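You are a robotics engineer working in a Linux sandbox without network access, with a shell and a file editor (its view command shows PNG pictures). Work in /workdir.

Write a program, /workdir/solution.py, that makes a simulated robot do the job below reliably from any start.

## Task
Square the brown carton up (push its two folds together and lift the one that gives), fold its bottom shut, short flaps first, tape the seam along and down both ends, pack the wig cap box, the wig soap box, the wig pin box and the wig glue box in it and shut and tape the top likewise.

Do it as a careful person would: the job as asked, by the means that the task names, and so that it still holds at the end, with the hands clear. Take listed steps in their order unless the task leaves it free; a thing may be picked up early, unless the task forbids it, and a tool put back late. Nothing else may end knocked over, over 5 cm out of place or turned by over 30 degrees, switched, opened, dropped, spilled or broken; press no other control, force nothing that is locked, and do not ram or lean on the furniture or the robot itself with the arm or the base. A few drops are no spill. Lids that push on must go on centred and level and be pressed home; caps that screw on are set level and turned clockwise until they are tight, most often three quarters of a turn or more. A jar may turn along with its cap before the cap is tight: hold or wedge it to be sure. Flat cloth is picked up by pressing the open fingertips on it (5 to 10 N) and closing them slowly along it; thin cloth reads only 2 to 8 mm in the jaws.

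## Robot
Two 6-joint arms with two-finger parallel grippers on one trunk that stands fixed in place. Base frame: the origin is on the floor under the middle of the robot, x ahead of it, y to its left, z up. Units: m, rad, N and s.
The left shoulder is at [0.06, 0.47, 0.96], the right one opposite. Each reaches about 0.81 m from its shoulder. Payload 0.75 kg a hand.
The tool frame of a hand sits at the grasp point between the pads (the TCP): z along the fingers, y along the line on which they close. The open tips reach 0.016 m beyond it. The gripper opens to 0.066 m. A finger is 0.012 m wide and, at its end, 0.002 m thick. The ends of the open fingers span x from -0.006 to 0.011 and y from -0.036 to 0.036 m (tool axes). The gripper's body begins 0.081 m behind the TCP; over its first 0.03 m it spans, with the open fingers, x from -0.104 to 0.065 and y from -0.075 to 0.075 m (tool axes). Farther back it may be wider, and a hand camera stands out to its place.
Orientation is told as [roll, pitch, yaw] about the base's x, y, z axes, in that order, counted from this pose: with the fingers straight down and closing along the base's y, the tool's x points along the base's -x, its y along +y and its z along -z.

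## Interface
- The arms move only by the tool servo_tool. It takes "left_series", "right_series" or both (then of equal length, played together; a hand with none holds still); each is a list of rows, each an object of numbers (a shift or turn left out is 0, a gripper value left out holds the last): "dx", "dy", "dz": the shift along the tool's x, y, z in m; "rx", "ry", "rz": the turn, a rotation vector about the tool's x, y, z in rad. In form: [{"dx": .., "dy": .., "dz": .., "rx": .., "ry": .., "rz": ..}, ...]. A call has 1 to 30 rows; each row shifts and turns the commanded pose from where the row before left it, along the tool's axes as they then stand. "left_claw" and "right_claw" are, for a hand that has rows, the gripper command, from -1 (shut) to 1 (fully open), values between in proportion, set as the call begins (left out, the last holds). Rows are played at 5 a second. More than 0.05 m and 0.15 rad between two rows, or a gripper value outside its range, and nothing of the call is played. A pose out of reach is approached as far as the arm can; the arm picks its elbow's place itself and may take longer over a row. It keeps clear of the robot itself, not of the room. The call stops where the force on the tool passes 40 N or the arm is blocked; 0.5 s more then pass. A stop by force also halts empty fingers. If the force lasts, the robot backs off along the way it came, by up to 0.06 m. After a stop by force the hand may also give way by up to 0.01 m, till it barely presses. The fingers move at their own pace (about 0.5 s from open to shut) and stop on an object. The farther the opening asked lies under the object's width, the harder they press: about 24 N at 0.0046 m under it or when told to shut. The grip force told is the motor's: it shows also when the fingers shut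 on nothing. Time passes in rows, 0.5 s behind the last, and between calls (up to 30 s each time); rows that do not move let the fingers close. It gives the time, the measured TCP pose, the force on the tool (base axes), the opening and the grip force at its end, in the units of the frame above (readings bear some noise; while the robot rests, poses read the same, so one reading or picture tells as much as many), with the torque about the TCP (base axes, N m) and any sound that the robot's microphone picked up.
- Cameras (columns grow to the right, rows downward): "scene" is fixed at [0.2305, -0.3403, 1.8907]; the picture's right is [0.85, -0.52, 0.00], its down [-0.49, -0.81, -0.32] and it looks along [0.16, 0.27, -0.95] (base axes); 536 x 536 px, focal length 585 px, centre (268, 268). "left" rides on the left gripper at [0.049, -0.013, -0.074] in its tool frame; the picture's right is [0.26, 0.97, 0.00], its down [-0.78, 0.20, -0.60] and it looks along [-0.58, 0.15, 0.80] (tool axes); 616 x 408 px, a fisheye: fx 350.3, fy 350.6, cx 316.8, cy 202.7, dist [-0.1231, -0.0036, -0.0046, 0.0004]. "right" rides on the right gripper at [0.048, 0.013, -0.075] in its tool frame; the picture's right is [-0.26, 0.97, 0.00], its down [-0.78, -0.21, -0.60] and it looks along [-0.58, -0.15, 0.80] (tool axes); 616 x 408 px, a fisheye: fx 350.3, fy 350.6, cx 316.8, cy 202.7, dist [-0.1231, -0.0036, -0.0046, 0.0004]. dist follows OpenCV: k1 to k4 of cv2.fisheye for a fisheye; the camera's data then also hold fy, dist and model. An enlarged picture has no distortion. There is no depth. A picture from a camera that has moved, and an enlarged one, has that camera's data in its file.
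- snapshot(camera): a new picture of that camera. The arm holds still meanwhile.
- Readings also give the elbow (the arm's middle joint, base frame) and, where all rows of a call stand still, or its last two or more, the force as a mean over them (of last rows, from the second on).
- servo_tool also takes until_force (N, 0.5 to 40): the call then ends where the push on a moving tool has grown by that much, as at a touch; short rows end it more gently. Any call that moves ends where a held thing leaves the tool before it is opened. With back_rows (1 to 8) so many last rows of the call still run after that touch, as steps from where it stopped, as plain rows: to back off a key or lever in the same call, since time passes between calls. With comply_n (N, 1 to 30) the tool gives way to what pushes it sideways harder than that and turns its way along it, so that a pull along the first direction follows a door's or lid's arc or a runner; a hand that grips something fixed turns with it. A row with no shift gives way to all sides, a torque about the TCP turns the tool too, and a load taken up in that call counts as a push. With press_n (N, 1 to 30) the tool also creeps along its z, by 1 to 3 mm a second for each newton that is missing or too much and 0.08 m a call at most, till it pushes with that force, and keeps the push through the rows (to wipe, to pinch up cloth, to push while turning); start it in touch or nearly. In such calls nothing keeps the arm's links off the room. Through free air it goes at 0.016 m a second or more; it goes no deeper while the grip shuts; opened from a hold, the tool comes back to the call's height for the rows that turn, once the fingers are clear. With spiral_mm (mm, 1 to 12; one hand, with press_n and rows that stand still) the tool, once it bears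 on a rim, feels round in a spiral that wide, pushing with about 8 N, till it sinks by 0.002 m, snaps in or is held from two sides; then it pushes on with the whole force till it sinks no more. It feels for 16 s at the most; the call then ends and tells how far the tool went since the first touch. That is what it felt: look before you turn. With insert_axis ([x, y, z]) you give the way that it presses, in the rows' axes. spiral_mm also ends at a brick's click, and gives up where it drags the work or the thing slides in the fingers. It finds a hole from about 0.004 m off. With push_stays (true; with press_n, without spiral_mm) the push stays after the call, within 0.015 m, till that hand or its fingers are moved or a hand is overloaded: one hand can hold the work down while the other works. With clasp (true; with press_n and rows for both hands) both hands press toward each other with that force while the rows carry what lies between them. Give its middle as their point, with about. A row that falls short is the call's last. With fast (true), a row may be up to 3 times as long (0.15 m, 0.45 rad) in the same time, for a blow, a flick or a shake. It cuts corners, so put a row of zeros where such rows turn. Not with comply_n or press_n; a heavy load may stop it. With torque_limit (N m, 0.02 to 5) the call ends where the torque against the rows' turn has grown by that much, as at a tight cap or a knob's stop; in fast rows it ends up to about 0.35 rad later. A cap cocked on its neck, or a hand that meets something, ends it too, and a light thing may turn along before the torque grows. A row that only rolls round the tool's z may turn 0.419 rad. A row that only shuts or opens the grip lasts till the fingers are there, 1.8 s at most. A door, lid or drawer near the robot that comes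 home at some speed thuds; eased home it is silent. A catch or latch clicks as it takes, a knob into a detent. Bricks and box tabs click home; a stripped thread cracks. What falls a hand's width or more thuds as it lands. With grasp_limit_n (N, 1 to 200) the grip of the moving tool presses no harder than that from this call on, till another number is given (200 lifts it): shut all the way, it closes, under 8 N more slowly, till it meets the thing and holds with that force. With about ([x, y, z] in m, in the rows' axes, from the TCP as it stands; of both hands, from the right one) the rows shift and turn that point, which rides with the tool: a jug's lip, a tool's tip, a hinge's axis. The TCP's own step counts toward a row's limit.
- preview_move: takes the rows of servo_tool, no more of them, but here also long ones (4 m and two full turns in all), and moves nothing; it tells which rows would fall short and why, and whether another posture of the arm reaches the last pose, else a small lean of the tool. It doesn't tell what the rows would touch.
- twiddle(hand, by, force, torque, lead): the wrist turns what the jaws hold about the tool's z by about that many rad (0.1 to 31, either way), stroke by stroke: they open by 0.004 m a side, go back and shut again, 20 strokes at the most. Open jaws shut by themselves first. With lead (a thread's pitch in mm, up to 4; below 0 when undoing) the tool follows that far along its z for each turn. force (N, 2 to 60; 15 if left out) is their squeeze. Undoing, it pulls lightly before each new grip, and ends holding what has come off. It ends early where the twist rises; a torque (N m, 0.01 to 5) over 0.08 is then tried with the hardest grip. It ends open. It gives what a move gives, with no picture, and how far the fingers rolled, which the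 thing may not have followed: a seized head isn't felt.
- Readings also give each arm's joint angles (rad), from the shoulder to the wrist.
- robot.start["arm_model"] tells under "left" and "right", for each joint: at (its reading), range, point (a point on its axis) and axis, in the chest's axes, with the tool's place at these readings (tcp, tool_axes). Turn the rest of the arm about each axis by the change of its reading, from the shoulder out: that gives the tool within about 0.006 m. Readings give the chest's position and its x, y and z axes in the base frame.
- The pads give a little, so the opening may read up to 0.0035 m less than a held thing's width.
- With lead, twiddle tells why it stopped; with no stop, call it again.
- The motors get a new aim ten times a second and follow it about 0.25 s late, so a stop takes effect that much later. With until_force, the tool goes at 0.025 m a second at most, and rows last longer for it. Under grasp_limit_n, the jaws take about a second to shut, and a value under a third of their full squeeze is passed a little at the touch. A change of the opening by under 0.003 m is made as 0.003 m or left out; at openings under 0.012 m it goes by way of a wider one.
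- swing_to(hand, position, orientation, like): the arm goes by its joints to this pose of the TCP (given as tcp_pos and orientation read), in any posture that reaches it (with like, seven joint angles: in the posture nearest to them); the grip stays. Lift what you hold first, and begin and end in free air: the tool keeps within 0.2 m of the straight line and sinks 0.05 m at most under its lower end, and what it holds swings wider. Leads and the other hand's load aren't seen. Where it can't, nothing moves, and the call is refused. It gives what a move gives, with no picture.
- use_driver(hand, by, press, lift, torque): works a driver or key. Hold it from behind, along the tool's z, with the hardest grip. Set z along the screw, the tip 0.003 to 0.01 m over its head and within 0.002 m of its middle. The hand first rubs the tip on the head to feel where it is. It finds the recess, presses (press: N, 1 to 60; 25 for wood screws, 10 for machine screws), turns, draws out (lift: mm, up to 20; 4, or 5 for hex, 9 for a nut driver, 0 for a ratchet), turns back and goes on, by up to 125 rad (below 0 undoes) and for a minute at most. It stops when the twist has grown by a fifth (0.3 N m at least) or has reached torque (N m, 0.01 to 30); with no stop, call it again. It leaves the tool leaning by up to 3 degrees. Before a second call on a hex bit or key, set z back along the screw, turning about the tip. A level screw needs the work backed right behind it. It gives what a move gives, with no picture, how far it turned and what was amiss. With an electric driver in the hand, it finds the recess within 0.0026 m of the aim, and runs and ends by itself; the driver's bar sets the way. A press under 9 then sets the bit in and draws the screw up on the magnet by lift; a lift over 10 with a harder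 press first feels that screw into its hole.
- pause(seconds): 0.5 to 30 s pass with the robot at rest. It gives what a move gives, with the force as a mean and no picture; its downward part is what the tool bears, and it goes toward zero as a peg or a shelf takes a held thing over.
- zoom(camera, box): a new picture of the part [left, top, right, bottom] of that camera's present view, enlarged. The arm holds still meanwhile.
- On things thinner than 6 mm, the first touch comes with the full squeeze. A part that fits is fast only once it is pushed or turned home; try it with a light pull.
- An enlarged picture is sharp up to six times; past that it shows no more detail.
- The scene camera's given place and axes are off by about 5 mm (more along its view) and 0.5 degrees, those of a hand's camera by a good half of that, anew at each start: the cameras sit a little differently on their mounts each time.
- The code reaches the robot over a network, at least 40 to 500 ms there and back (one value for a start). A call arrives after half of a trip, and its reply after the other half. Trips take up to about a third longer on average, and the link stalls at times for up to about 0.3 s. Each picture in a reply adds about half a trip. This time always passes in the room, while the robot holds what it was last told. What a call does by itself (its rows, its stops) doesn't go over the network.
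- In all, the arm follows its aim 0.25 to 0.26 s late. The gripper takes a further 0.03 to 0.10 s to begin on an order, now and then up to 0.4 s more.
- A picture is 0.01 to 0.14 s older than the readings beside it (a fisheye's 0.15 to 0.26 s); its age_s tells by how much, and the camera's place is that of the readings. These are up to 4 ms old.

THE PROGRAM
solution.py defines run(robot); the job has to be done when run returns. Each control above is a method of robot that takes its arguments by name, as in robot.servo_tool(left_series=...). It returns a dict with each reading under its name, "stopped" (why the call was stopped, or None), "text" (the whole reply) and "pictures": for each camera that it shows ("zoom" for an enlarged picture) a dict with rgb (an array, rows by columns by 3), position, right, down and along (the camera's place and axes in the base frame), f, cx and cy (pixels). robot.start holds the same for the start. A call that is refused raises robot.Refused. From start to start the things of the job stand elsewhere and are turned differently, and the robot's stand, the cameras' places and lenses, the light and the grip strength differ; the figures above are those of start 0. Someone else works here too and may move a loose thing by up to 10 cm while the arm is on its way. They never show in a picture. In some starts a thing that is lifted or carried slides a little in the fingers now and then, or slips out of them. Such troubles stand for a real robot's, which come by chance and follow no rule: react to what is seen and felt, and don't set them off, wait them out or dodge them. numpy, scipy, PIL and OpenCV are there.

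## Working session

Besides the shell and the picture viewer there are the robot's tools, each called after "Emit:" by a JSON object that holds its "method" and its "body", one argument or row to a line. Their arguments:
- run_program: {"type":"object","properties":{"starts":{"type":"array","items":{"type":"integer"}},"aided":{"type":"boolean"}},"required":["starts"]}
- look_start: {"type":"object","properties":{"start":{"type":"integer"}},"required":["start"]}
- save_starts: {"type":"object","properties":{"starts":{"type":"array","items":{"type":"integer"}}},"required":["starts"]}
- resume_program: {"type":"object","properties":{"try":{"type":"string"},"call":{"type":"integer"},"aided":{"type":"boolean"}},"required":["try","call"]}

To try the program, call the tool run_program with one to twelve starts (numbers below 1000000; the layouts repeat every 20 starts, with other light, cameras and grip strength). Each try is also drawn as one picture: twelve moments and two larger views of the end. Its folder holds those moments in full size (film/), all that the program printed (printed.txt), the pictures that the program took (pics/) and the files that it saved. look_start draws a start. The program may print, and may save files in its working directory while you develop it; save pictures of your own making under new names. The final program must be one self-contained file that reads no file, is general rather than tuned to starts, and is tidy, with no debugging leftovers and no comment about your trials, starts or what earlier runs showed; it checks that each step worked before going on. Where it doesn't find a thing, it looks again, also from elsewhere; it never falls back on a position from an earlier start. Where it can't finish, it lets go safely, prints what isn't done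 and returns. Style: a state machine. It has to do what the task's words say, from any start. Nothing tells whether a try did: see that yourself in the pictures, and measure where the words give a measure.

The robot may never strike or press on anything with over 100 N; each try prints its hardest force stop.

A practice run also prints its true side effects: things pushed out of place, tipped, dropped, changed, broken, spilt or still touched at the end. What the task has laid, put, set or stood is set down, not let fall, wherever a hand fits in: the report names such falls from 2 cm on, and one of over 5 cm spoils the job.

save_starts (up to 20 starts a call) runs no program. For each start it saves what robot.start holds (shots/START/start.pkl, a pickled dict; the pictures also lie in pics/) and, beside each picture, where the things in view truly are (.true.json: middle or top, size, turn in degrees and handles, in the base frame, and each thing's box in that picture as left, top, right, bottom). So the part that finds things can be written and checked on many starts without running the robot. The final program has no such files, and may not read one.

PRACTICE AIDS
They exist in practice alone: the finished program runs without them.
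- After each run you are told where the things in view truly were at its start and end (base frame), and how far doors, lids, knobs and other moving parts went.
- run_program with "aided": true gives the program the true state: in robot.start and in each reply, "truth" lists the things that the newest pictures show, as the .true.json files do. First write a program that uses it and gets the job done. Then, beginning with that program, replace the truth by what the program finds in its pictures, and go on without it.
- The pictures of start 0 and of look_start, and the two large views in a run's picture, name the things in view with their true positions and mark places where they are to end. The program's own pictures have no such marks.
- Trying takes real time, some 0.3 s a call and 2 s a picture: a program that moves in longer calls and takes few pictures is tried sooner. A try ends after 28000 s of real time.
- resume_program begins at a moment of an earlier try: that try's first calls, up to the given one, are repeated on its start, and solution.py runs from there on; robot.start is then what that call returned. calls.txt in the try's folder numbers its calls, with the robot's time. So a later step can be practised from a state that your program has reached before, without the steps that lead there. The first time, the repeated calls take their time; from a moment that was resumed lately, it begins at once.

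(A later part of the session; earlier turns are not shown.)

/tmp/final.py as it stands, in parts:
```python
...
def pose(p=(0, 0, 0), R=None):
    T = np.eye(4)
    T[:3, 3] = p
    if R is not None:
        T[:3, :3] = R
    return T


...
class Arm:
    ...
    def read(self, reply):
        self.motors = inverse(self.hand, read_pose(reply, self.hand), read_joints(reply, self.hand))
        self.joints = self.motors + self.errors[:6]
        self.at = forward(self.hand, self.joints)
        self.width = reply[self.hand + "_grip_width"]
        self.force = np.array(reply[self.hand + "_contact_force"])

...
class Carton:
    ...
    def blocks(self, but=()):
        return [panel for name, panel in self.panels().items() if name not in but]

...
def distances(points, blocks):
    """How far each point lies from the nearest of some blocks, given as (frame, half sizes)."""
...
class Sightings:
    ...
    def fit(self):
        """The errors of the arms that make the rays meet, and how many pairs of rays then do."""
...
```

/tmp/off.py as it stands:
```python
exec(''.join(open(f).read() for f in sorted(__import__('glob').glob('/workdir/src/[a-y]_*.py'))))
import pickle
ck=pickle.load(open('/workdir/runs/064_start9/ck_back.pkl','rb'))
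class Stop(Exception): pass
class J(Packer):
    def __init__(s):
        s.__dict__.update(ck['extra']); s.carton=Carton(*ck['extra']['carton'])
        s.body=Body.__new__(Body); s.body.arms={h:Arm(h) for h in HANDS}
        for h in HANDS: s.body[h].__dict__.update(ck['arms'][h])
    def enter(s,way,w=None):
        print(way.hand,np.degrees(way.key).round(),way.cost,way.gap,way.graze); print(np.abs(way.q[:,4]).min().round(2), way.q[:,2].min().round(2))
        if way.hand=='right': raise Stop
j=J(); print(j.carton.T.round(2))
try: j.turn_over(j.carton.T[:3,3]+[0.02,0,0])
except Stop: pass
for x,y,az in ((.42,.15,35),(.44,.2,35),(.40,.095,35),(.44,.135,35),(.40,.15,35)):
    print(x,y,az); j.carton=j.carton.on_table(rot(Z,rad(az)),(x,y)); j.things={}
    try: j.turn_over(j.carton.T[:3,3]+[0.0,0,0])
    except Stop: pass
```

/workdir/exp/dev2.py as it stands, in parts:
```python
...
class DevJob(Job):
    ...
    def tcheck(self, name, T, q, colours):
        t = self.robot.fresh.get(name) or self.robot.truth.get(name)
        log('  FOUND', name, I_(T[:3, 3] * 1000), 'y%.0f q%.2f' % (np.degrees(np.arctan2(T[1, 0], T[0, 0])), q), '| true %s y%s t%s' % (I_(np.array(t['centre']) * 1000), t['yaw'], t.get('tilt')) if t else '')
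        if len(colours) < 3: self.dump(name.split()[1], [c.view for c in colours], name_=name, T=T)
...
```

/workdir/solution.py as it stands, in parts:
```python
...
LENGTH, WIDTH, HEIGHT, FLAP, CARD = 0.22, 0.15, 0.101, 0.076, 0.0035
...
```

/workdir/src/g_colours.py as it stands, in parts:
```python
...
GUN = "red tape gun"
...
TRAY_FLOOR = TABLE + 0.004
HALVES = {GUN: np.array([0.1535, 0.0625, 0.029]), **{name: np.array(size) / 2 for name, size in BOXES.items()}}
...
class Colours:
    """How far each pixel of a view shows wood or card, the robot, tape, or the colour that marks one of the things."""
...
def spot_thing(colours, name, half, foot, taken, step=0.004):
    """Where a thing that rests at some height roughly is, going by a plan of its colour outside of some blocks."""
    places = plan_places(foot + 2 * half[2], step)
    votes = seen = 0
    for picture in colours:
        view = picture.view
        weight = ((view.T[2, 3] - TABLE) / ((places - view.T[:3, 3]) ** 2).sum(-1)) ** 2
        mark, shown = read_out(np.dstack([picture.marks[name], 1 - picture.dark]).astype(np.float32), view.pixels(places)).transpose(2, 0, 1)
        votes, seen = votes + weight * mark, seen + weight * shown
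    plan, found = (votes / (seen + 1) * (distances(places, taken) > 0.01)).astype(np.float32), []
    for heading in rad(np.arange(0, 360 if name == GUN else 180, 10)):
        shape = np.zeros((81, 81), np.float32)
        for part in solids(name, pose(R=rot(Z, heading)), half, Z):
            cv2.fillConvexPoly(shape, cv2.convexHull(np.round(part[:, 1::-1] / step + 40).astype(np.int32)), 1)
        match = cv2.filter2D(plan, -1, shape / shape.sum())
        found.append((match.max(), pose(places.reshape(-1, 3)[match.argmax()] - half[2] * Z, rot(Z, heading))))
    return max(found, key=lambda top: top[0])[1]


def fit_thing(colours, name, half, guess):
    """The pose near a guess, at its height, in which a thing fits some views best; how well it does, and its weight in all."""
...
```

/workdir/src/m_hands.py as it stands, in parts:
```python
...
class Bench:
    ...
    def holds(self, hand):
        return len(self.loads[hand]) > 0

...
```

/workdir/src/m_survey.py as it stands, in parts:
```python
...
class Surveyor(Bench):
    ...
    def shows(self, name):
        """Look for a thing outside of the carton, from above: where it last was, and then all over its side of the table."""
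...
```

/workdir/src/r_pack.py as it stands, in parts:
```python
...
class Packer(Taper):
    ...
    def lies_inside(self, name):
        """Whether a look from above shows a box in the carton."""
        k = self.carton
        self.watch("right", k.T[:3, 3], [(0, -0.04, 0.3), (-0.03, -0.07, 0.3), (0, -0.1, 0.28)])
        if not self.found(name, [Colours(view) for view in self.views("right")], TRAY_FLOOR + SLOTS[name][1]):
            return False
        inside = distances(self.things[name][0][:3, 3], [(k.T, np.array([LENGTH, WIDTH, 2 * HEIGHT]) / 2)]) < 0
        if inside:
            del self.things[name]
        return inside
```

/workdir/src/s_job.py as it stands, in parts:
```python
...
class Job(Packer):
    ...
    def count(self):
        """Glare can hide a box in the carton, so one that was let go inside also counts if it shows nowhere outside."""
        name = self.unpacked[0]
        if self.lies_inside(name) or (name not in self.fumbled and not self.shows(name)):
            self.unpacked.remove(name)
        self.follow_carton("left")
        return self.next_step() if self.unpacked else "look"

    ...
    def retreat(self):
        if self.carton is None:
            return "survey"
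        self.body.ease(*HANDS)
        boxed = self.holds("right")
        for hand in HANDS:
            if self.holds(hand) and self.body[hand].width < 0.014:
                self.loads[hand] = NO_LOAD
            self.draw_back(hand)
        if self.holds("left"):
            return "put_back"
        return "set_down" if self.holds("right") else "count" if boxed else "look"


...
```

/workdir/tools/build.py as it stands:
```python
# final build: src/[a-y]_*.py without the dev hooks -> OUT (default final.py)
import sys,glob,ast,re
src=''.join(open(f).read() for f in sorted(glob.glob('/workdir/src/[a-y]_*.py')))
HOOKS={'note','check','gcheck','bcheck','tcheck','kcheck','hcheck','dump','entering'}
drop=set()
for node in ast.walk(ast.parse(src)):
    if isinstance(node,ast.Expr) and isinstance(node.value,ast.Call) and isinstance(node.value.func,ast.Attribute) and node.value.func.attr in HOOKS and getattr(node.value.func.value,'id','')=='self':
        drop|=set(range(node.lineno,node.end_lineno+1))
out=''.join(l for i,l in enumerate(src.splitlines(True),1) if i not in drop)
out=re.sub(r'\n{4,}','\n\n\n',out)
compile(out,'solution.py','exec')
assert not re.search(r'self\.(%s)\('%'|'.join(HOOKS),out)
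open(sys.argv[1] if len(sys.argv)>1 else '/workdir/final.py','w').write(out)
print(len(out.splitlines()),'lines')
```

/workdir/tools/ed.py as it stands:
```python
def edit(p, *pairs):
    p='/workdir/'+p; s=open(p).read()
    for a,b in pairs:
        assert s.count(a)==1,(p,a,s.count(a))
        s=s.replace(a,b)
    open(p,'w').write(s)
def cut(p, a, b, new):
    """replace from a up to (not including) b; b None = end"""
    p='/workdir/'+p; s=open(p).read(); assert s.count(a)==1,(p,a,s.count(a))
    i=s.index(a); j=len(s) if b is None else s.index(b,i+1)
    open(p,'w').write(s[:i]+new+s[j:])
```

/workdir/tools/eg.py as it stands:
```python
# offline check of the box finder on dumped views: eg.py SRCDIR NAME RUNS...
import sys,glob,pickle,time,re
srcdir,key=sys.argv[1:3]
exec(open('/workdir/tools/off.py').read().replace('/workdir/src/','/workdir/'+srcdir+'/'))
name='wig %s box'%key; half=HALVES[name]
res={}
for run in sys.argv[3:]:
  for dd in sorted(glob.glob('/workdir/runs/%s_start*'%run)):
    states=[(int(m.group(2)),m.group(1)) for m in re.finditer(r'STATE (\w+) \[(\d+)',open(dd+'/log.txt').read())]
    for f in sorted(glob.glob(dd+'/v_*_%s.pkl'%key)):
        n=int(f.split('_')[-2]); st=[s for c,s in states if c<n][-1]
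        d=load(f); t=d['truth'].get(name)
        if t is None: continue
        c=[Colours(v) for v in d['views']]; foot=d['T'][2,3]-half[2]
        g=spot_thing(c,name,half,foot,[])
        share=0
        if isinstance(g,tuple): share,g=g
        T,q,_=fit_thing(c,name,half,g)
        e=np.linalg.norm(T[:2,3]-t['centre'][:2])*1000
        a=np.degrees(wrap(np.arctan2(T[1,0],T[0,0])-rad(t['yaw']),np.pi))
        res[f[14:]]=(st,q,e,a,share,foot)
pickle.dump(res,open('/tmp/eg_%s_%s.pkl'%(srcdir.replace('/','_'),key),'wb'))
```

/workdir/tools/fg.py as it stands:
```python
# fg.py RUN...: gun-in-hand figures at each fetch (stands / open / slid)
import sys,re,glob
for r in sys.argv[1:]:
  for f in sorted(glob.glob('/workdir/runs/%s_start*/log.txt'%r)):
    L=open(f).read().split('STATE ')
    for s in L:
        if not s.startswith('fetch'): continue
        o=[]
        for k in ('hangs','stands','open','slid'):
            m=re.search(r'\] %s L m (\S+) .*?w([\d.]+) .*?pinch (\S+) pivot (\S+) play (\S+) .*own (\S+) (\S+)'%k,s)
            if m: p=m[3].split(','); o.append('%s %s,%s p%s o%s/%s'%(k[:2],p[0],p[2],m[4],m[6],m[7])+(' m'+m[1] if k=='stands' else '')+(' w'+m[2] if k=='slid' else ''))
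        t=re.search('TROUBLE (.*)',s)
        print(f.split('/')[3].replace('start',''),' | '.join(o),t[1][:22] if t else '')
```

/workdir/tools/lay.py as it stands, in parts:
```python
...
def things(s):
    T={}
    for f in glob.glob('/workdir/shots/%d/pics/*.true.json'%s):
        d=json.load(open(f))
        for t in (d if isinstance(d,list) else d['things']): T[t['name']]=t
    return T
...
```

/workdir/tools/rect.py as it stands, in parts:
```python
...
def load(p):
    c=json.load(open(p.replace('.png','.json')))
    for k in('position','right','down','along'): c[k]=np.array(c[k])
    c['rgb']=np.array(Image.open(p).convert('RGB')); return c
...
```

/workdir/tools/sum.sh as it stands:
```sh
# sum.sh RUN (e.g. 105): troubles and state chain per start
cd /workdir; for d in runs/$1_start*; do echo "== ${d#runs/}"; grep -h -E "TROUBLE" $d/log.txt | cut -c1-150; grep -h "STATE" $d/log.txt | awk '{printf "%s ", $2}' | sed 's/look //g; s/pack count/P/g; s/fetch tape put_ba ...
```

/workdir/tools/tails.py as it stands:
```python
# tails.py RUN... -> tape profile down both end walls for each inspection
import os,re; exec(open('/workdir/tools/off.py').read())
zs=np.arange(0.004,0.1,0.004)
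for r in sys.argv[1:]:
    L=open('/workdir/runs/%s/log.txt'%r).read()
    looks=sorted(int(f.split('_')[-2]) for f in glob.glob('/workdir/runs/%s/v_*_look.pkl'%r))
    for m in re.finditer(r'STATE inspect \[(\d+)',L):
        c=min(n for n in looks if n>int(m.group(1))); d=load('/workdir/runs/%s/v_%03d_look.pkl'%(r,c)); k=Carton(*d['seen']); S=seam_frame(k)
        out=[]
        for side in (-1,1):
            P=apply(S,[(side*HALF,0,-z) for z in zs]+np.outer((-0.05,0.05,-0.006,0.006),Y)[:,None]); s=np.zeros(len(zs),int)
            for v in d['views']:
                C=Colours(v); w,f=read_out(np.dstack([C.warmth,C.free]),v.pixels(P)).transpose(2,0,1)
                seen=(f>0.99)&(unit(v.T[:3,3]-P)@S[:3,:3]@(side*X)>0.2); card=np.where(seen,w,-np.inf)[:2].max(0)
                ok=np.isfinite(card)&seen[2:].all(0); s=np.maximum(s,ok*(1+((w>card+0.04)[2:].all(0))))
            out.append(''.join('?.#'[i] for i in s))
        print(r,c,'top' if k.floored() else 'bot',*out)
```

View /tmp/m.png

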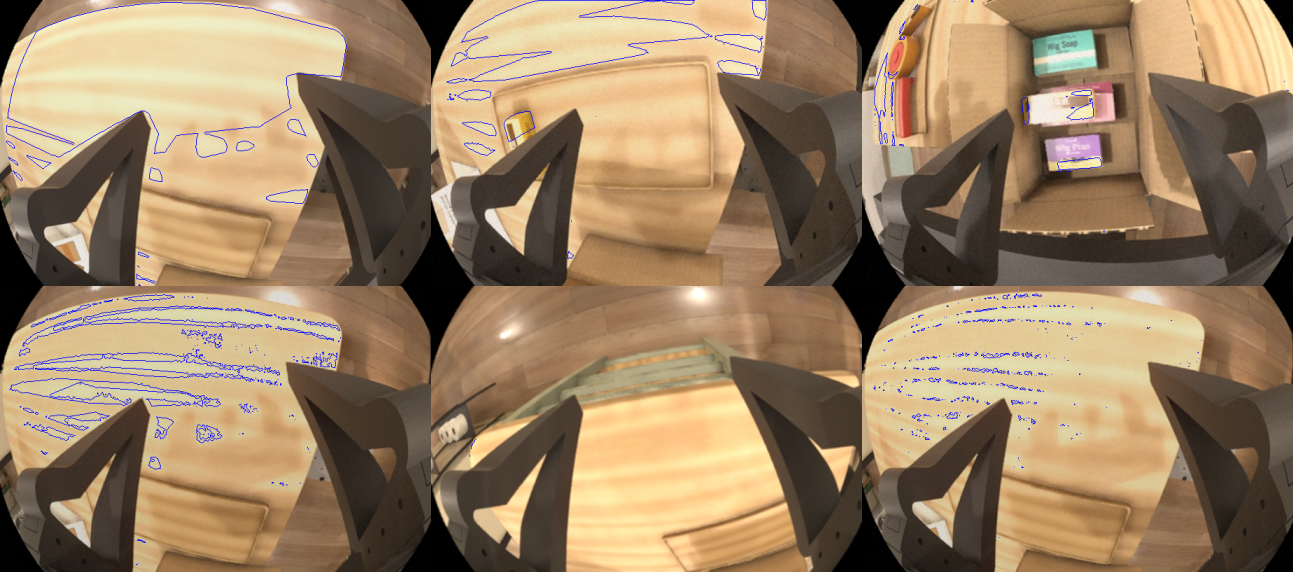

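```bash
cd /workdir && cp keep/src_113/g_colours.py src/g_colours.py && python3 - <<'E'
exec(open('/workdir/tools/ed.py').read())
edit('src/g_colours.py',
("""    \"\"\"Where a thing that rests at some height roughly is, going by a plan of its colour outside of some blocks.\"\"\"""",
"""    \"\"\"Where a thing that rests at some height shows most of its colour, outside of some blocks: the share, and the rough pose.\"\"\""""),
("    return max(found, key=lambda top: top[0])[1]","    return max(found, key=lambda top: top[0])"))
E
(python3 tools/eg.py src glue 104 105 113; python3 tools/eg.py src cap 104 105 113) & (python3 tools/eg.py src pin 104 105 113; python3 tools/eg.py src soap 104 105 113); wait
python3 - <<'E'
import pickle
for key in ('glue','cap','pin','soap'):
    b=pickle.load(open('/tmp/eg_src_%s.pkl'%key,'rb'))
    t=sorted([(round(float(y[4]),3),round(y[1],2),y[0],k[:18]) for k,y in b.items() if y[2]<40 and y[1]>0.08])
    f=sorted([(round(float(y[4]),3),round(y[1],2),y[0],k[:18]) for k,y in b.items() if y[2]>=40 and y[1]>0.03])
    print(key,'TRUE',[tuple(map(str,x)) for x in t[:8]]); print(key,'FALSE',[tuple(map(str,x)) for x in f])
E
sed -n 1,36p src/m_hands.py; grep -n "fumbled" src/*.py exp/*.py tools/*.py
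```

```text
glue TRUE [('0.033', '0.09', 'count', '113_start113/v_417'), ('0.039', '0.1', 'count', '113_start83/v_483_'), ('0.045', '0.14', 'pack', '113_start113/v_398'), ('0.22', '0.47', 'pack', '113_start113/v_404'), ('0.277', '0.35', 'pack', '113_start83/v_464_'), ('0.309', '0.52', 'pack', '105_start60/v_523_'), ('0.311', '0.17', 'pack', '105_start60/v_500_'), ('0.344', '0.57', 'pack', '104_start61/v_411_')]
glue FALSE [('0.001', '0.14', 'count', '113_start116/v_420'), ('0.025', '0.06', 'count', '105_start83/v_481_'), ('0.161', '0.12', 'count', '104_start63/v_424_'), ('0.181', '0.04', 'count', '105_start58/v_453_')]
cap TRUE [('0.119', '0.28', 'pack', '113_start114/v_332'), ('0.144', '0.22', 'count', '105_start71/v_350_'), ('0.165', '0.3', 'count', '113_start114/v_345'), ('0.172', '0.29', 'pack', '113_start114/v_326'), ('0.177', '0.5', 'pack', '113_start113/v_330'), ('0.179', '0.33', 'count', '113_start112/v_330'), ('0.182', '0.32', 'pack', '113_start116/v_313'), ('0.186', '0.42', 'pack', '105_start65/v_335_')]
cap FALSE []
pin TRUE [('0.112', '0.33', 'pack', '105_start71/v_400_'), ('0.129', '0.31', 'count', '105_start60/v_494_'), ('0.132', '0.33', 'pack', '105_start71/v_386_'), ('0.143', '0.31', 'count', '105_start71/v_418_'), ('0.165', '0.46', 'count', '113_start83/v_411_'), ('0.18', '0.34', 'count', '105_start65/v_396_'), ('0.183', '0.37', 'count', '104_start63/v_399_'), ('0.183', '0.43', 'count', '113_start114/v_394')]
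pin FALSE []
soap TRUE [('0.404', '0.65', 'pack', '105_start60/v_457_'), ('0.428', '0.59', 'pack', '104_start61/v_361_'), ('0.47', '0.6', 'pack', '104_start62/v_379_'), ('0.501', '0.64', 'pack', '104_start54/v_367_'), ('0.515', '0.62', 'pack', '105_start58/v_351_'), ('0.517', '0.64', 'pack', '105_start65/v_359_'), ('0.522', '0.64', 'pack', '113_start118/v_354'), ('0.525', '0.66', 'pack', '113_start115/v_354')]
soap FALSE []


# ---------------------------------------------------------------- the work place

TRAYS = ("order tray", "gun tray")
GUN_PARTS = (((37, 9, 0), 0, (54, 23, 29)), ((37, 9, 0), 45, (54, 23, 29)), ((37, 9, 0), 90, (54, 23, 29)), ((37, 9, 0), 135, (54, 23, 29)),
             ((-80, -17.5, 0), 0, (74, 11, 17)), ((115, -40, 0), 0, (39, 23, 29)))
NO_LOAD = np.zeros((0, 4))


def parts(name, T, half):
    if name != GUN:
        return [(T, half)]
    return [(T @ pose(np.array(at) / 1000, rot(Z, rad(turn))), np.array(size) / 1000) for at, turn, size in GUN_PARTS]


def tip_pose(tip, R, edge=0.0):
    """The tool pose that puts the middle of the fingertips, or an edge of them, at a point."""
    return pose(tip - R @ [edge, 0, TIP], R)


def other(hand):
    return HANDS[hand == "left"]


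class Bench:
    """The robot with what it knows of the things round it; maybe lists other ways in which the carton may now be."""

    def __init__(self, robot):
        self.robot, self.body = robot, Body(robot)
        self.things, self.carton, self.maybe, self.fumbled = {}, None, [], set()
        self.loads, self.alarms = {hand: NO_LOAD for hand in HANDS}, Counter()

    def shape(self, hand, width=None):
        return np.r_[hand_balls(hand, self.body[hand].width if width is None else width), self.loads[hand]]

src/m_hands.py:31:        self.things, self.carton, self.maybe, self.fumbled = {}, None, [], set()
src/m_survey.py:94:        halves = [HALVES[name]] + [HALVES[name][[0, 2, 1]]] * (name in self.fumbled)
src/r_pack.py:145:        self.fumbled.add(name)
src/r_pack.py:198:        self.fumbled.discard(name)
src/s_job.py:173:        if self.lies_inside(name) or (name not in self.fumbled and not self.shows(name)):
tools/dry.py:42:        s.carton=Carton(pose(L['c']+[0,-.075,.0035],LYING),rad(1.5)); s.lines=[]; s.low={}; s.maybe=[]; s.fumbled=set()
```

```bash
cd /workdir && python3 - <<'E'
exec(open('/workdir/tools/ed.py').read())
edit('src/m_hands.py',
("        self.things, self.carton, self.maybe, self.fumbled = {}, None, [], set()\n",
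 "        self.things, self.carton, self.maybe = {}, None, []\n        self.handled, self.stowed = set(), set()\n"))
edit('src/m_survey.py',
("""        halves = [HALVES[name]] + [HALVES[name][[0, 2, 1]]] * (name in self.fumbled)
        fits = [(*fit_thing(colours, name, half, spot_thing(colours, name, half, foot, taken)), half) for half in halves]
        T, quality, _, half = max(fits, key=lambda fit: fit[2])
        self.tcheck(name, T, quality, colours)
        if quality < (0.35 if name == GUN else 0.12) or distances(T[:3, 3], taken) < 0.02:
""","""        fits = []
        for half in [HALVES[name]] + [HALVES[name][[0, 2, 1]]] * (name in self.handled):
            share, guess = spot_thing(colours, name, half, foot, taken)
            fits.append((*fit_thing(colours, name, half, guess), share, half))
        T, quality, _, share, half = max(fits, key=lambda fit: fit[2])
        self.tcheck(name, T, quality, colours)
        if share < 0.015 or quality < (0.35 if name == GUN else 0.12) or distances(T[:3, 3], taken) < 0.02:
"""))
edit('src/r_pack.py',
("        self.fumbled.add(name)\n","        self.handled.add(name)\n        self.stowed.discard(name)\n"),
("        self.fumbled.discard(name)\n","        self.stowed.add(name)\n"))
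edit('src/s_job.py',
("""        \"\"\"Glare can hide a box in the carton, so one that was let go inside also counts if it shows nowhere outside.\"\"\"
        name = self.unpacked[0]
        if self.lies_inside(name) or (name not in self.fumbled and not self.shows(name)):
""","""        \"\"\"Glare can hide a box, so it takes two of three signs: it was let go inside, it shows inside, it shows nowhere outside.\"\"\"
        name = self.unpacked[0]
        signs = (name in self.stowed) + self.lies_inside(name)
        if signs == 2 or signs == 1 and not self.shows(name):
"""),
("""        boxed = self.holds("right")
""","""        uncounted = self.holds("right") or self.stowed.intersection(self.unpacked)
"""),
("""else "count" if boxed else "look\"""","""else "count" if uncounted else "look\""""))
E
sed -i 's/s.fumbled=set()/s.handled=set(); s.stowed=set()/' tools/dry.py; grep -n "fumbled\|ck_\|__dict__" exp/*.py | head; grep -n "def distances" -A10 src/*.py; grep -h -E "high|TROUBLE|span|STATE square" runs/113_start64/log.txt | head -20 | cut -c1-170; for d in runs/11[23]_start*; do echo -n "${d#runs/}: "; grep -h -E " high " $d/log.txt | awk '{printf "%s ", $2}'; echo; done
```

```text
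exp/dev.py:25:            arms = {h: dict(BODY[0][h].__dict__) for h in HANDS} if BODY else None
exp/dev.py:51:    pickle.dump(dict(n=b.robot.n, arms={h: b[h].__dict__ for h in HANDS}, scene={k: v for k, v in SCENE.items() if k != 'rgb'}, extra=extra, truth=b.robot.truth), open('ck_%s.pkl' % name, 'wb'))
exp/dev.py:59:    for h in HANDS: b[h].__dict__.update(ck['arms'][h])
exp/dev2.py:12:    pickle.dump(dict(views=[dict(v.__dict__) for v in views], truth=dict(j.robot.truth), fresh=list(j.robot.fresh), errors={h: j.body[h].errors for h in HANDS},
exp/dev2.py:27:                if k == 'pick': w = Way.__new__(Way); w.__dict__.update(v); v = w
exp/dev2.py:36:        s = {k: v for k, v in self.__dict__.items() if k not in ('robot', 'body')}; pk = lambda c: (c.T, c.corner, c.flaps)
exp/dev2.py:39:        if 'pick' in s: s['pick'] = dict(s['pick'].__dict__)
exp/dev2.py:40:        pickle.dump(dict(n=self.robot.n, arms={h: self.body[h].__dict__ for h in HANDS}, scene={k: v for k, v in SCENE.items() if k != 'rgb'}, extra=dict(s, LAST=LAST[0].T if LAST[0] is not None else pose()), truth=self.robot.truth), open('ck_%d.pkl' % self.robot.n, 'wb'))
src/d_plan.py:32:def distances(points, blocks):
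src/d_plan.py-33-    """How far each point lies from the nearest of some blocks, given as (frame, half sizes)."""
src/d_plan.py-34-    if not blocks:
src/d_plan.py-35-        return np.full(points.shape[:-1], np.inf)
src/d_plan.py-36-    frames, halves = np.array([b[0] for b in blocks]), np.array([b[1] for b in blocks])
src/d_plan.py-37-    axes = frames[:, :3, :3].transpose(1, 0, 2).reshape(3, -1)
src/d_plan.py-38-    origins = np.einsum("mi,mij->mj", frames[:, :3, 3], frames[:, :3, :3])
src/d_plan.py-39-    beyond = np.abs((points @ axes).reshape(*points.shape[:-1], -1, 3) - origins) - halves
src/d_plan.py-40-    return (np.linalg.norm(np.maximum(beyond, 0), axis=-1) + np.minimum(beyond.max(-1), 0)).min(-1)
src/d_plan.py-41-
src/d_plan.py-42-
STATE square_up [72 t105]
    high -2.6 [ 0.5 -5.  -4.5]
    high 1.6 [ 0.4 -2.8 -1.3]
    high 1.6 [ 0.8 -2.1 -0.2]
    high -2.5 [-0.2 -2.1 -3.2]
    high 1.3 [ 2.  -1.9 -0.4]
    TROUBLE the right fingertip doesn't meet its fold
STATE square_up [112 t166]
    high -2.0 [ 0.9 -5.2 -4.4]
    high -0.0 [ 0.5 -3.  -3.4]
    span 370.5 362.0 {'left': array([-3.3, 11.6, -1.2]), 'right': array([ 0.1, 10.3,  2. ])}
112_start112: -0.2 
112_start113: 0.4 
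112_start114: -0.2 
112_start115: 0.3 
112_start116: -1.0 -2.0 2.0 -0.7 -2.9 1.3 -1.0 
112_start117: 1.1 
112_start118: 1.0 
112_start119: 0.0 
112_start64: -2.3 1.6 -1.1 
112_start83: 0.1 
112_start86: -1.5 -1.3 1.3 1.5 -1.3 -0.6 
112_start97: 0.8 
113_start112: 0.7 
113_start113: -0.5 
113_start114: -0.7 
113_start115: -0.0 
113_start116: -1.8 0.4 
113_start117: 1.0 
113_start118: 0.3 
113_start119: 0.2 
113_start64: -2.6 1.6 1.6 -2.5 1.3 -2.0 -0.0 
113_start83: 0.7 
113_start86: -1.7 0.3 
113_start97: 1.7 0.2 
```

```bash
cd /workdir; cat tools/mk.py; sed -n 14,48p exp/dev2.py; python3 tools/mk.py exp/x1.py 113_start116 387; python3 tools/lint.py; python3 tools/dry.py 3 | tail -2
```

```text
# usage: mk.py EXPFILE [RUN CKNAME]
import sys,glob,base64,zlib,pickle
src=''.join(open(f).read() for f in sorted(glob.glob('src/[a-y]_*.py')))
src=src[:src.index('def run(robot):')]
ck='None'
if len(sys.argv)>2:
    run=glob.glob('runs/%s*'%sys.argv[2])[0]
    raw=open('%s/ck_%s.pkl'%(run,sys.argv[3]),'rb').read()
    ck=repr(base64.b64encode(zlib.compress(raw)).decode())
    print('resume',run,'call',pickle.loads(raw)['n'])
out=src+open('exp/dev.py').read()+open('exp/dev2.py').read()+'CK = %s\n'%ck+open(sys.argv[1]).read()
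compile(out,'solution.py','exec')
open('solution.py','w').write(out)

# dev wrapper for the state machine: logs against the truth when aided, dumps views, checkpoints at each state
I_ = lambda v: ','.join('%d' % round(x) for x in v)
class DevJob(Job):
    def __init__(self, robot):
        b, extra = begin(robot)
        Job.__init__(self, b.robot) if CK is None else None
        self.robot, self.body = b.robot, b
        if extra:
            state = dict(extra); LAST[0] = Carton(state.pop('LAST'))
            for k, v in state.items():
                if k in ('carton',): v = v and Carton(*v)
                if k == 'maybe': v = [Carton(*x) for x in v]
                if k == 'pick': w = Way.__new__(Way); w.__dict__.update(v); v = w
                setattr(self, k, v)
            self.visits[self.state, self.taped] -= 1
    troubles = 0
    def note(self, *w):
        log('   ', *w); self.troubles += w[0] == 'TROUBLE'
    def aided(self): return bool(self.robot.truth)
    def entering(self, state):
        log('STATE %s [%d t%.0f]' % (state, self.robot.n, self.robot.t))
        s = {k: v for k, v in self.__dict__.items() if k not in ('robot', 'body')}; pk = lambda c: (c.T, c.corner, c.flaps)
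        if self.carton is not None: s['carton'] = pk(self.carton)
        s['maybe'] = [pk(c) for c in self.maybe]
        if 'pick' in s: s['pick'] = dict(s['pick'].__dict__)
        pickle.dump(dict(n=self.robot.n, arms={h: self.body[h].__dict__ for h in HANDS}, scene={k: v for k, v in SCENE.items() if k != 'rgb'}, extra=dict(s, LAST=LAST[0].T if LAST[0] is not None else pose()), truth=self.robot.truth), open('ck_%d.pkl' % self.robot.n, 'wb'))
    def hands(self, tag):
        b = self.body
        return '[%d t%.0f] %s ' % (self.robot.n, self.robot.t, tag) + ' '.join('%s m %s w%.0f' % (h[0].upper(), I_(b[h].miss() * 1000), b[h].width * 1000) for h in HANDS if b[h].goal is not None)
    def truek(self, near):
        if not any(k in self.robot.fresh for k in ('left wall', 'right wall', 'back wall')) or sum('flap' in k or 'wall' in k for k in self.robot.fresh) < 3: return None
        Ts = [near.T] + ([LAST[0].T] if LAST[0] is not None else [])
        cands = [T @ np.diag(d) for T in Ts for d in ([1., 1, 1, 1], [1., -1, -1, 1], [-1., -1, 1, 1], [-1., 1, -1, 1])]
        k = LAST[0] = min((carton_truth(self.robot, T) for T in cands), key=lambda c: c.err); err = k.err
resume runs/113_start116 call 387
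2283 lines
DUPLICATES []
unused []
  stow_box pin   13s cpu 0.1 R 18 
  total 860 s, cpu 18
```

```bash
cd /workdir && sed -i 's/^        self.robot, self.body = b.robot, b$/        self.robot, self.body = b.robot, b; self.handled, self.stowed = set(), set()/' exp/dev2.py && python3 tools/mk.py exp/x1.py 113_start116 387; grep -n "def begin" -A14 exp/dev.py
```

```text
resume runs/113_start116 call 387
53:def begin(robot):
54-    global SCENE
55-    if CK is None:
56-        b = Body(Spy(robot)); SCENE = robot.start['pictures']['scene']; BODY.append(b); return b, None
57-    ck = pickle.loads(zlib.decompress(base64.b64decode(CK)))
58-    b = Body.__new__(Body); b.robot = Spy(robot, ck['n']); b.arms = {h: Arm(h) for h in HANDS}
59-    for h in HANDS: b[h].__dict__.update(ck['arms'][h])
60-    SCENE = ck['scene']; b.robot.truth = {**ck['truth'], **b.robot.truth}
61-    BODY.append(b)
62-    return b, ck['extra']
63-def gun_truth(robot, hint=None):
64-    t = robot.truth['red tape gun']; c = np.array(t['centre']); d = np.array(t['handles'][0]) - c
65-    if hint is None: return pose(c, rot(Z, rad(t['yaw'])))
66-    def f(v):
67-        R = rot(v) @ hint
```

Emit:
{"method": "resume_program", "body": {
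  "try": "113_start116",
  "call": 387,
  "aided": true
}}

```text
start 116: the program ran to its end; ended at 1257 s after 214 calls; force stops 0; side effects: none; picture: runs/114_start116/film.png
truly, at the start (base frame, m): wig cap box middle [0.295, -0.199, 0.761], turned -81.0 degrees; brown carton inside top [0.355, 0.215, 0.818], turned -90.0 degrees; wig soap box middle [0.379, -0.182, 0.76], turned -79.0 degrees; wig pin box middle [0.459, -0.166, 0.758], turned -78.0 degrees; wig glue box middle [0.53, -0.152, 0.759], turned -76.0 degrees; order tray middle [0.412, -0.176, 0.745], turned -79.0 degrees; brown carton right bottom flap middle [0.315, 0.03, 0.744], turned to -0.0 degrees (shut 90.0, open 0.0); brown carton right wall middle [0.4, 0.03, 0.744], turned to 2.0 degrees (shut 90.0, open 0.0); brown carton back bottom flap middle [0.311, 0.065, 0.751], turned to 0.0 degrees (shut 90.0, open 0.0); brown carton back wall middle [0.4, 0.065, 0.751], turned to 178.0 degrees (shut 90.0, open 0.0); brown carton left bottom flap middle [0.315, 0.25, 0.748], turned to 0.0 degrees (shut 90.0, open 0.0); brown carton front bottom flap middle [0.311, 0.215, 0.742], turned to 0.0 degrees (shut 90.0, open 0.0); brown carton left wall middle [0.4, 0.25, 0.748], turned to 2.0 degrees (shut 90.0, open 0.0); brown carton back top flap middle [0.489, 0.065, 0.751], turned to 0.0 degrees (shut 90.0, open 0.0); brown carton left top flap middle [0.485, 0.25, 0.748], turned to 0.0 degrees (shut 90.0, open 0.0); brown carton front top flap middle [0.489, 0.215, 0.742], turned to 0.0 degrees (shut 90.0, open 0.0)
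truly, at the end (base frame, m): brown carton middle [0.337, 0.168, 0.792], turned 36.0 degrees; brown carton left top flap middle [0.323, 0.064, 0.839], turned to 90.3 degrees (shut 90.0, open 0.0); brown carton right top flap middle [0.444, 0.149, 0.839], turned to 90.3 degrees (shut 90.0, open 0.0); brown carton left wall middle [0.293, 0.041, 0.792], turned to 88.5 degrees (shut 90.0, open 0.0); brown carton right wall middle [0.474, 0.172, 0.792], turned to 88.5 degrees (shut 90.0, open 0.0); red tape gun middle [0.394, 0.49, 0.773], turned 1.0 degrees; brown carton front top flap middle [0.359, 0.137, 0.843], turned to 90.3 degrees (shut 90.0, open 0.0); brown carton back top flap middle [0.408, 0.077, 0.843], turned to 90.3 degrees (shut 90.0, open 0.0); packing tray middle [0.406, 0.486, 0.745], turned -90.0 degrees; brown carton back wall middle [0.43, 0.046, 0.792], turned to 91.5 degrees (shut 90.0, open 0.0); order tray middle [0.412, -0.176, 0.745], turned -79.0 degrees; carton leaflet middle [0.734, 0.171, 0.873], turned -84.0 degrees
truly, parts that move: brown carton right bottom flap turns from 90 (shut) to 0 (open) degrees: -0 at the start, -0 to 152.1 on the way, 89.7 at the end; brown carton right wall turns from 90 (shut) to 0 (open) degrees: 2 at the start, 2 to 135 on the way, 88.5 at the end; brown carton back bottom flap turns from 90 (shut) to 0 (open) degrees: 0 at the start, -6.8 to 90.5 on the way, 90 at the end; brown carton back wall turns from 90 (shut) to 0 (open) degrees: 178 at the start, 45 to 178 on the way, 91.5 at the end; brown carton left bottom flap turns from 90 (shut) to 0 (open) degrees: 0 at the start, 0 to 150.9 on the way, 89.7 at the end; brown carton front bottom flap turns from 90 (shut) to 0 (open) degrees: 0 at the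 start, 0 to 90.5 on the way, 90 at the end; brown carton left wall turns from 90 (shut) to 0 (open) degrees: 2 at the start, 2 to 135 on the way, 88.5 at the end; brown carton back top flap turns from 90 (shut) to 0 (open) degrees: 0 at the start, -76.6 to 90.4 on the way, 90.3 at the end
END done 2 0
```

```bash
cd /workdir; bash tools/sum.sh 114; grep -E "FOUND wig|STATE (count|pack)" runs/114_start116/log.txt | cut -c1-120; python3 tools/fg.py 113 | cut -c1-200; python3 tools/tails.py $(ls runs | grep -E '^11[34]_') 2>&1 | tail -30 | cut -c1-200
```

```text
== 114_start116
P shift short_flaps tuck_in tuck_in long_flaps T  tape [1. 1. 1.]
STATE pack [387 t820]
  FOUND wig glue box 532,-153,759 y104 q0.80 | true 530,-152,759 y-76.0 t0
  FOUND wig glue box 531,-151,759 y104 q0.61 | true 530,-152,759 y-76.0 t0
STATE count [408 t858]
  FOUND wig glue box 378,14,793 y100 q0.35 | true 378,15,793 y-84.0 t0
  FOUND wig glue box 150,-670,759 y30 q0.00 | true 378,15,793 y-84.0 t0
  FOUND wig glue box 150,-670,759 y30 q0.00 | true 378,15,793 y-84.0 t0
  FOUND wig glue box 150,-670,759 y30 q0.00 | true 378,15,793 y-84.0 t0
113_112 ha -110,14 p132 o-0/-2 | st -110,14 p132 o21/-0 m-1,-2,4 | op -109,17 p131 o21/0 | sl -46,17 p130 o22/0 w25.8 
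113_112 ha -110,14 p133 o-0/-3 | st -110,14 p133 o21/-1 m0,2,3 | op -106,21 p131 o21/0 | sl -46,23 p130 o21/0 w25.8 
113_113 ha -105,12 p131 o-0/-1 | st -105,11 p131 o20/0 m0,0,-1 | op -106,8 p132 o20/-0 | sl -46,10 p130 o20/-0 w25.7 
113_113 ha -106,12 p132 o-0/-2 | st -106,11 p132 o20/-0 m0,1,0 | op -107,14 p132 o20/0 | sl -47,15 p130 o19/-0 w25.7 
113_114 ha -103,9 p132 o-0/-1 | st -103,9 p131 o21/0 m1,0,-2 | op -104,9 p131 o21/0 | sl -46,11 p130 o21/0 w25.9 
113_114 ha -105,8 p131 o0/-1 | st -104,7 p131 o21/0 m1,1,-1 | op -105,8 p131 o21/0 | sl -47,10 p130 o21/0 w25.9 
113_115 ha -103,7 p131 o-0/-1 | st -102,7 p131 o20/-0 m-1,1,-2 | op -102,11 p131 o20/0 | sl -45,11 p129 o20/0 w25.7 
113_115 ha -101,8 p130 o-0/0 | st -100,9 p130 o20/1 m0,0,-4 | op -100,4 p131 o20/0 | sl -44,6 p130 o20/0 w25.7 
113_116 ha -107,9 p132 o-1/-2 | st -108,9 p133 o20/-1 m0,2,1 | op -107,17 p132 o21/-0 | sl -47,19 p130 o20/-0 w25.9 
113_117 ha -105,7 p132 o-0/-2 | st -110,7 p132 o21/-0 m-1,1,4 | op -110,7 p132 o22/0 | sl -46,7 p130 o22/0 w25.9 
113_117 ha -107,8 p131 o-0/-1 | st -106,8 p132 o21/-0 m0,1,0 | op -106,8 p132 o21/0 | sl -47,10 p130 o21/-0 w25.9 
113_118 ha -105,11 p131 o-0/-1 | st -108,10 p131 o20/-0 m1,1,-1 | op -108,10 p132 o20/-0 | sl -49,13 p130 o20/-0 w25.7 
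113_118 ha -102,16 p129 o-0/1 | st -106,14 p130 o20/2 m2,0,-2 | op -107,10 p130 o20/0 | sl -48,12 p129 o20/0 w25.7 
113_119 ha -108,9 p131 o-1/-1 | st -108,9 p132 o20/-0 m-2,1,3 | op -109,9 p132 o20/-0 | sl -48,7 p130 o21/-0 w25.9 
113_119 ha -107,9 p132 o-0/-2 | st -108,9 p132 o21/-0 m-1,0,2 | op -109,8 p132 o21/-0 | sl -47,9 p130 o21/-0 w25.9 
113_64 ha -107,9 p133 o-1/-3 | st -108,8 p133 o20/-1 m1,1,2 | op -108,13 p132 o20/-0 | sl -47,17 p131 o20/-0 w25.9 
113_64 ha -106,9 p132 o-1/-2 | st -107,9 p131 o21/0 m1,0,1 | op -107,9 p132 o21/0 | sl -46,11 p130 o20/0 w25.7 
113_83 ha -106,3 p131 o0/-1 | st -106,3 p131 o21/1 m1,0,0 | op -106,-1 p132 o21/-0 | sl -49,1 p131 o21/-0 w25.8 
113_83 ha -104,4 p130 o-0/-0 | st -104,3 p131 o20/0 m1,0,-2 | op -104,2 p131 o20/0 | sl -46,5 p130 o20/0 w25.8 
113_86 ha -104,8 p133 o-1/-3 | st -104,8 p133 o20/-1 m1,1,-2 | op -103,13 p132 o21/-0 | sl -46,18 p130 o20/-0 w25.7 
113_86 ha -104,7 p133 o-0/-3 | st -103,7 p133 o20/-2 m1,1,-1 | op -104,15 p132 o20/-0 | sl -50,18 p130 o21/-0 w25.7 
113_97 ha -107,8 p133 o-0/-3 | st -107,9 p133 o21/-1 m-1,0,1 | op -107,15 p132 o21/0 | sl -45,17 p130 o20/-0 w25.9 
113_97 ha -106,8 p132 o-1/-2 | st -106,9 p132 o21/-0 m1,-1,1 | op -107,9 p132 o21/-0 | sl -45,12 p129 o21/0 w25.9 
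113_start112 241 bot ###############......... ################........
113_start112 581 top ###################????? ########################
113_start113 253 bot ################........ ###############.........
113_start113 606 top ######################## ########################
113_start114 255 bot ################........ ################........
113_start114 596 top #################??????? ########################
113_start115 252 bot ############.....??????? ###############.........
113_start115 580 top ######################## ########################
113_start116 242 bot ################........ ###############.........
113_start117 254 bot ###########............. ###############.........
113_start117 597 top #############??????????? ########################
113_start118 252 bot #################....... ###############.........
113_start118 581 top ######################## ########################
113_start119 250 bot ###############......... ################........
113_start119 577 top ######################## ########################
113_start64 302 bot ###########............. ###############.........
113_start64 635 top ######################## ########################
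113_start83 250 bot .##########............. ###############.........
113_start83 659 top .####################### ########################
113_start86 255 bot ###########............. ###############.........
113_start86 589 top ######################## ########################
113_start97 261 bot ###############......... ################........
113_start97 586 top ######################## ########################
114_start116 601 top ######################## ########################
```

```bash
cd /workdir && python3 -c "
import numpy as np; print(repr(True+np.True_))" && python3 - <<'E'
exec(open('/workdir/tools/ed.py').read())
edit('src/r_pack.py',
("        inside = distances(self.things[name][0][:3, 3], [(k.T, np.array([LENGTH, WIDTH, 2 * HEIGHT]) / 2)]) < 0\n",
 "        inside = float(distances(self.things[name][0][:3, 3], [(k.T, np.array([LENGTH, WIDTH, 2 * HEIGHT]) / 2)])) < 0\n"))
E
python3 tools/lint.py; python3 tools/dry.py 3 | tail -1; python3 tools/build.py solution.py; wc -l solution.py; diff keep/final_111.py solution.py; cp solution.py keep/final_115.py; rm -rf keep/src_115; cp -r src keep/src_115
```

```text
np.True_
2283 lines
DUPLICATES []
unused []
  total 860 s, cpu 14
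2283 lines
2283 solution.py
1001c1001
<     """Where a thing that rests at some height roughly is, going by a plan of its colour outside of some blocks."""
---
>     """Where a thing that rests at some height shows most of its colour, outside of some blocks: the share, and the rough pose."""
1016c1016
<     return max(found, key=lambda top: top[0])[1]
---
>     return max(found, key=lambda top: top[0])
1064c1064,1065
<         self.things, self.carton, self.maybe, self.fumbled = {}, None, [], set()
---
>         self.things, self.carton, self.maybe = {}, None, []
>         self.handled, self.stowed = set(), set()
1230,1233c1231,1236
<         halves = [HALVES[name]] + [HALVES[name][[0, 2, 1]]] * (name in self.fumbled)
<         fits = [(*fit_thing(colours, name, half, spot_thing(colours, name, half, foot, taken)), half) for half in halves]
<         T, quality, _, half = max(fits, key=lambda fit: fit[2])
<         if quality < (0.35 if name == GUN else 0.12) or distances(T[:3, 3], taken) < 0.02:
---
>         fits = []
>         for half in [HALVES[name]] + [HALVES[name][[0, 2, 1]]] * (name in self.handled):
>             share, guess = spot_thing(colours, name, half, foot, taken)
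>             fits.append((*fit_thing(colours, name, half, guess), share, half))
>         T, quality, _, share, half = max(fits, key=lambda fit: fit[2])
>         if share < 0.015 or quality < (0.35 if name == GUN else 0.12) or distances(T[:3, 3], taken) < 0.02:
1610c1613
< HUNG = np.array([-0.107, -0.02, 0.014])
---
> HUNG = np.array([-0.107, -0.02, 0.01])
1612c1615
< PIVOT = rad(130)
---
> PIVOT, SWUNG = rad([130, 131.5])
1726c1729
<         standing = gun_standing(G, HUNG, PIVOT)
---
>         standing = gun_standing(G, HUNG, SWUNG)
1749,1750c1752,1753
<         """Stand the gun on its roller, take it again far up the handle and lay it down where it lay."""
<         G = self.gun_home
---
>         """Stand the gun on its roller, take it again far up the handle and lay it down where it lay; it slips back a little as it sinks."""
>         G = self.gun_home @ pose(0.006 * X)
2010,2012c2013,2017
<         """Take a box by its long sides and lift it."""
<         size, arm = 2 * self.things[name][1][[1, 0, 2]], self.body["right"]
<         width = min(size[0] + 0.022, JAW)
---
>         """Take a box by its long sides, with the fingers no farther apart than its neighbours allow, and lift it."""
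>         (T, half), arm = self.things[name], self.body["right"]
>         size, neighbours = 2 * half[[1, 0, 2]], [self.things[box] for box in BOXES if box != name and box in self.things]
>         beside = distances(apply(T, SIGNS * [0.015, half[1], 0]), neighbours).min()
>         width = min(size[0] + np.clip(beside - 0.004, 0.008, 0.022), JAW)
2014c2019
<                     [shifted(self.things[name][0] @ pose(R=rot(Z, turn)) @ box_hold(size, rad(lean), rad(roll)), rise * Z) for rise in (0.06, 0)])
---
>                     [shifted(T @ pose(R=rot(Z, turn)) @ box_hold(size, rad(lean), rad(roll)), rise * Z) for rise in (0.06, 0)])
2023c2028,2029
<         self.fumbled.add(name)
---
>         self.handled.add(name)
>         self.stowed.discard(name)
2071c2077
<         self.fumbled.discard(name)
---
>         self.stowed.add(name)
2080c2086
<         inside = distances(self.things[name][0][:3, 3], [(k.T, np.array([LENGTH, WIDTH, 2 * HEIGHT]) / 2)]) < 0
---
>         inside = float(distances(self.things[name][0][:3, 3], [(k.T, np.array([LENGTH, WIDTH, 2 * HEIGHT]) / 2)])) < 0
2198a2205
>         self.gun_astray |= GUN not in self.things
2220c2227
<             self.gun_astray = bool(far > 0.04 or turn > rad(25))
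---
>             self.gun_astray = bool(far > 0.025 or turn > rad(18))
2249c2256
<         """Glare can hide a box in the carton, so one that was let go inside also counts if it shows nowhere outside."""
---
>         """Glare can hide a box, so it takes two of three signs: it was let go inside, it shows inside, it shows nowhere outside."""
2251c2258,2259
<         if self.lies_inside(name) or (name not in self.fumbled and not self.shows(name)):
---
>         signs = (name in self.stowed) + self.lies_inside(name)
>         if signs == 2 or signs == 1 and not self.shows(name):
2264c2272
<         boxed = self.holds("right")
---
>         uncounted = self.holds("right") or self.stowed.intersection(self.unpacked)
2271c2279
<         return "set_down" if self.holds("right") else "count" if boxed else "look"
---
>         return "set_down" if self.holds("right") else "count" if uncounted else "look"
```

```bash
cd /workdir && cat > /tmp/g4.py <<'E'
exec(open('/workdir/tools/off.py').read())
o=[]
for f in sorted(glob.glob('/workdir/runs/113_*/v_*_tape.pkl')):
    d=load(f); c=[Colours(v) for v in d['views']]
    o.append(round(float(spot_thing(c,GUN,HALVES[GUN],TRAY_FLOOR,[])[0]),2))
print('gun',sorted(o)[:10],len(o))
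for f in sorted(glob.glob('/workdir/runs/113_*/v_cal.pkl'))[:12]:
    d=load(f); c=[Colours(v) for v in d['views']]
    print(f[14:26],[round(float(spot_thing(c,n,HALVES[n],TRAY_FLOOR,[])[0]),2) for n in HALVES])
E
python3 /tmp/g4.py
```

```text
gun [0.42, 0.45, 0.47, 0.49, 0.49, 0.5, 0.51, 0.53, 0.55, 0.56] 69
113_start112 [0.64, 0.25, 0.74, 0.37, 0.81]
113_start113 [0.67, 0.22, 0.67, 0.41, 0.4]
113_start114 [0.7, 0.27, 0.64, 0.29, 0.77]
113_start115 [0.7, 0.42, 0.61, 0.33, 0.84]
113_start116 [0.67, 0.2, 0.68, 0.44, 0.88]
113_start117 [0.69, 0.25, 0.68, 0.45, 0.79]
113_start118 [0.68, 0.36, 0.62, 0.36, 0.81]
113_start119 [0.62, 0.24, 0.72, 0.47, 0.78]
113_start64/ [0.67, 0.3, 0.7, 0.44, 0.88]
113_start83/ [0.6, 0.33, 0.63, 0.37, 0.63]
113_start86/ [0.7, 0.18, 0.64, 0.48, 0.94]
113_start97/ [0.65, 0.31, 0.51, 0.43, 0.76]
```

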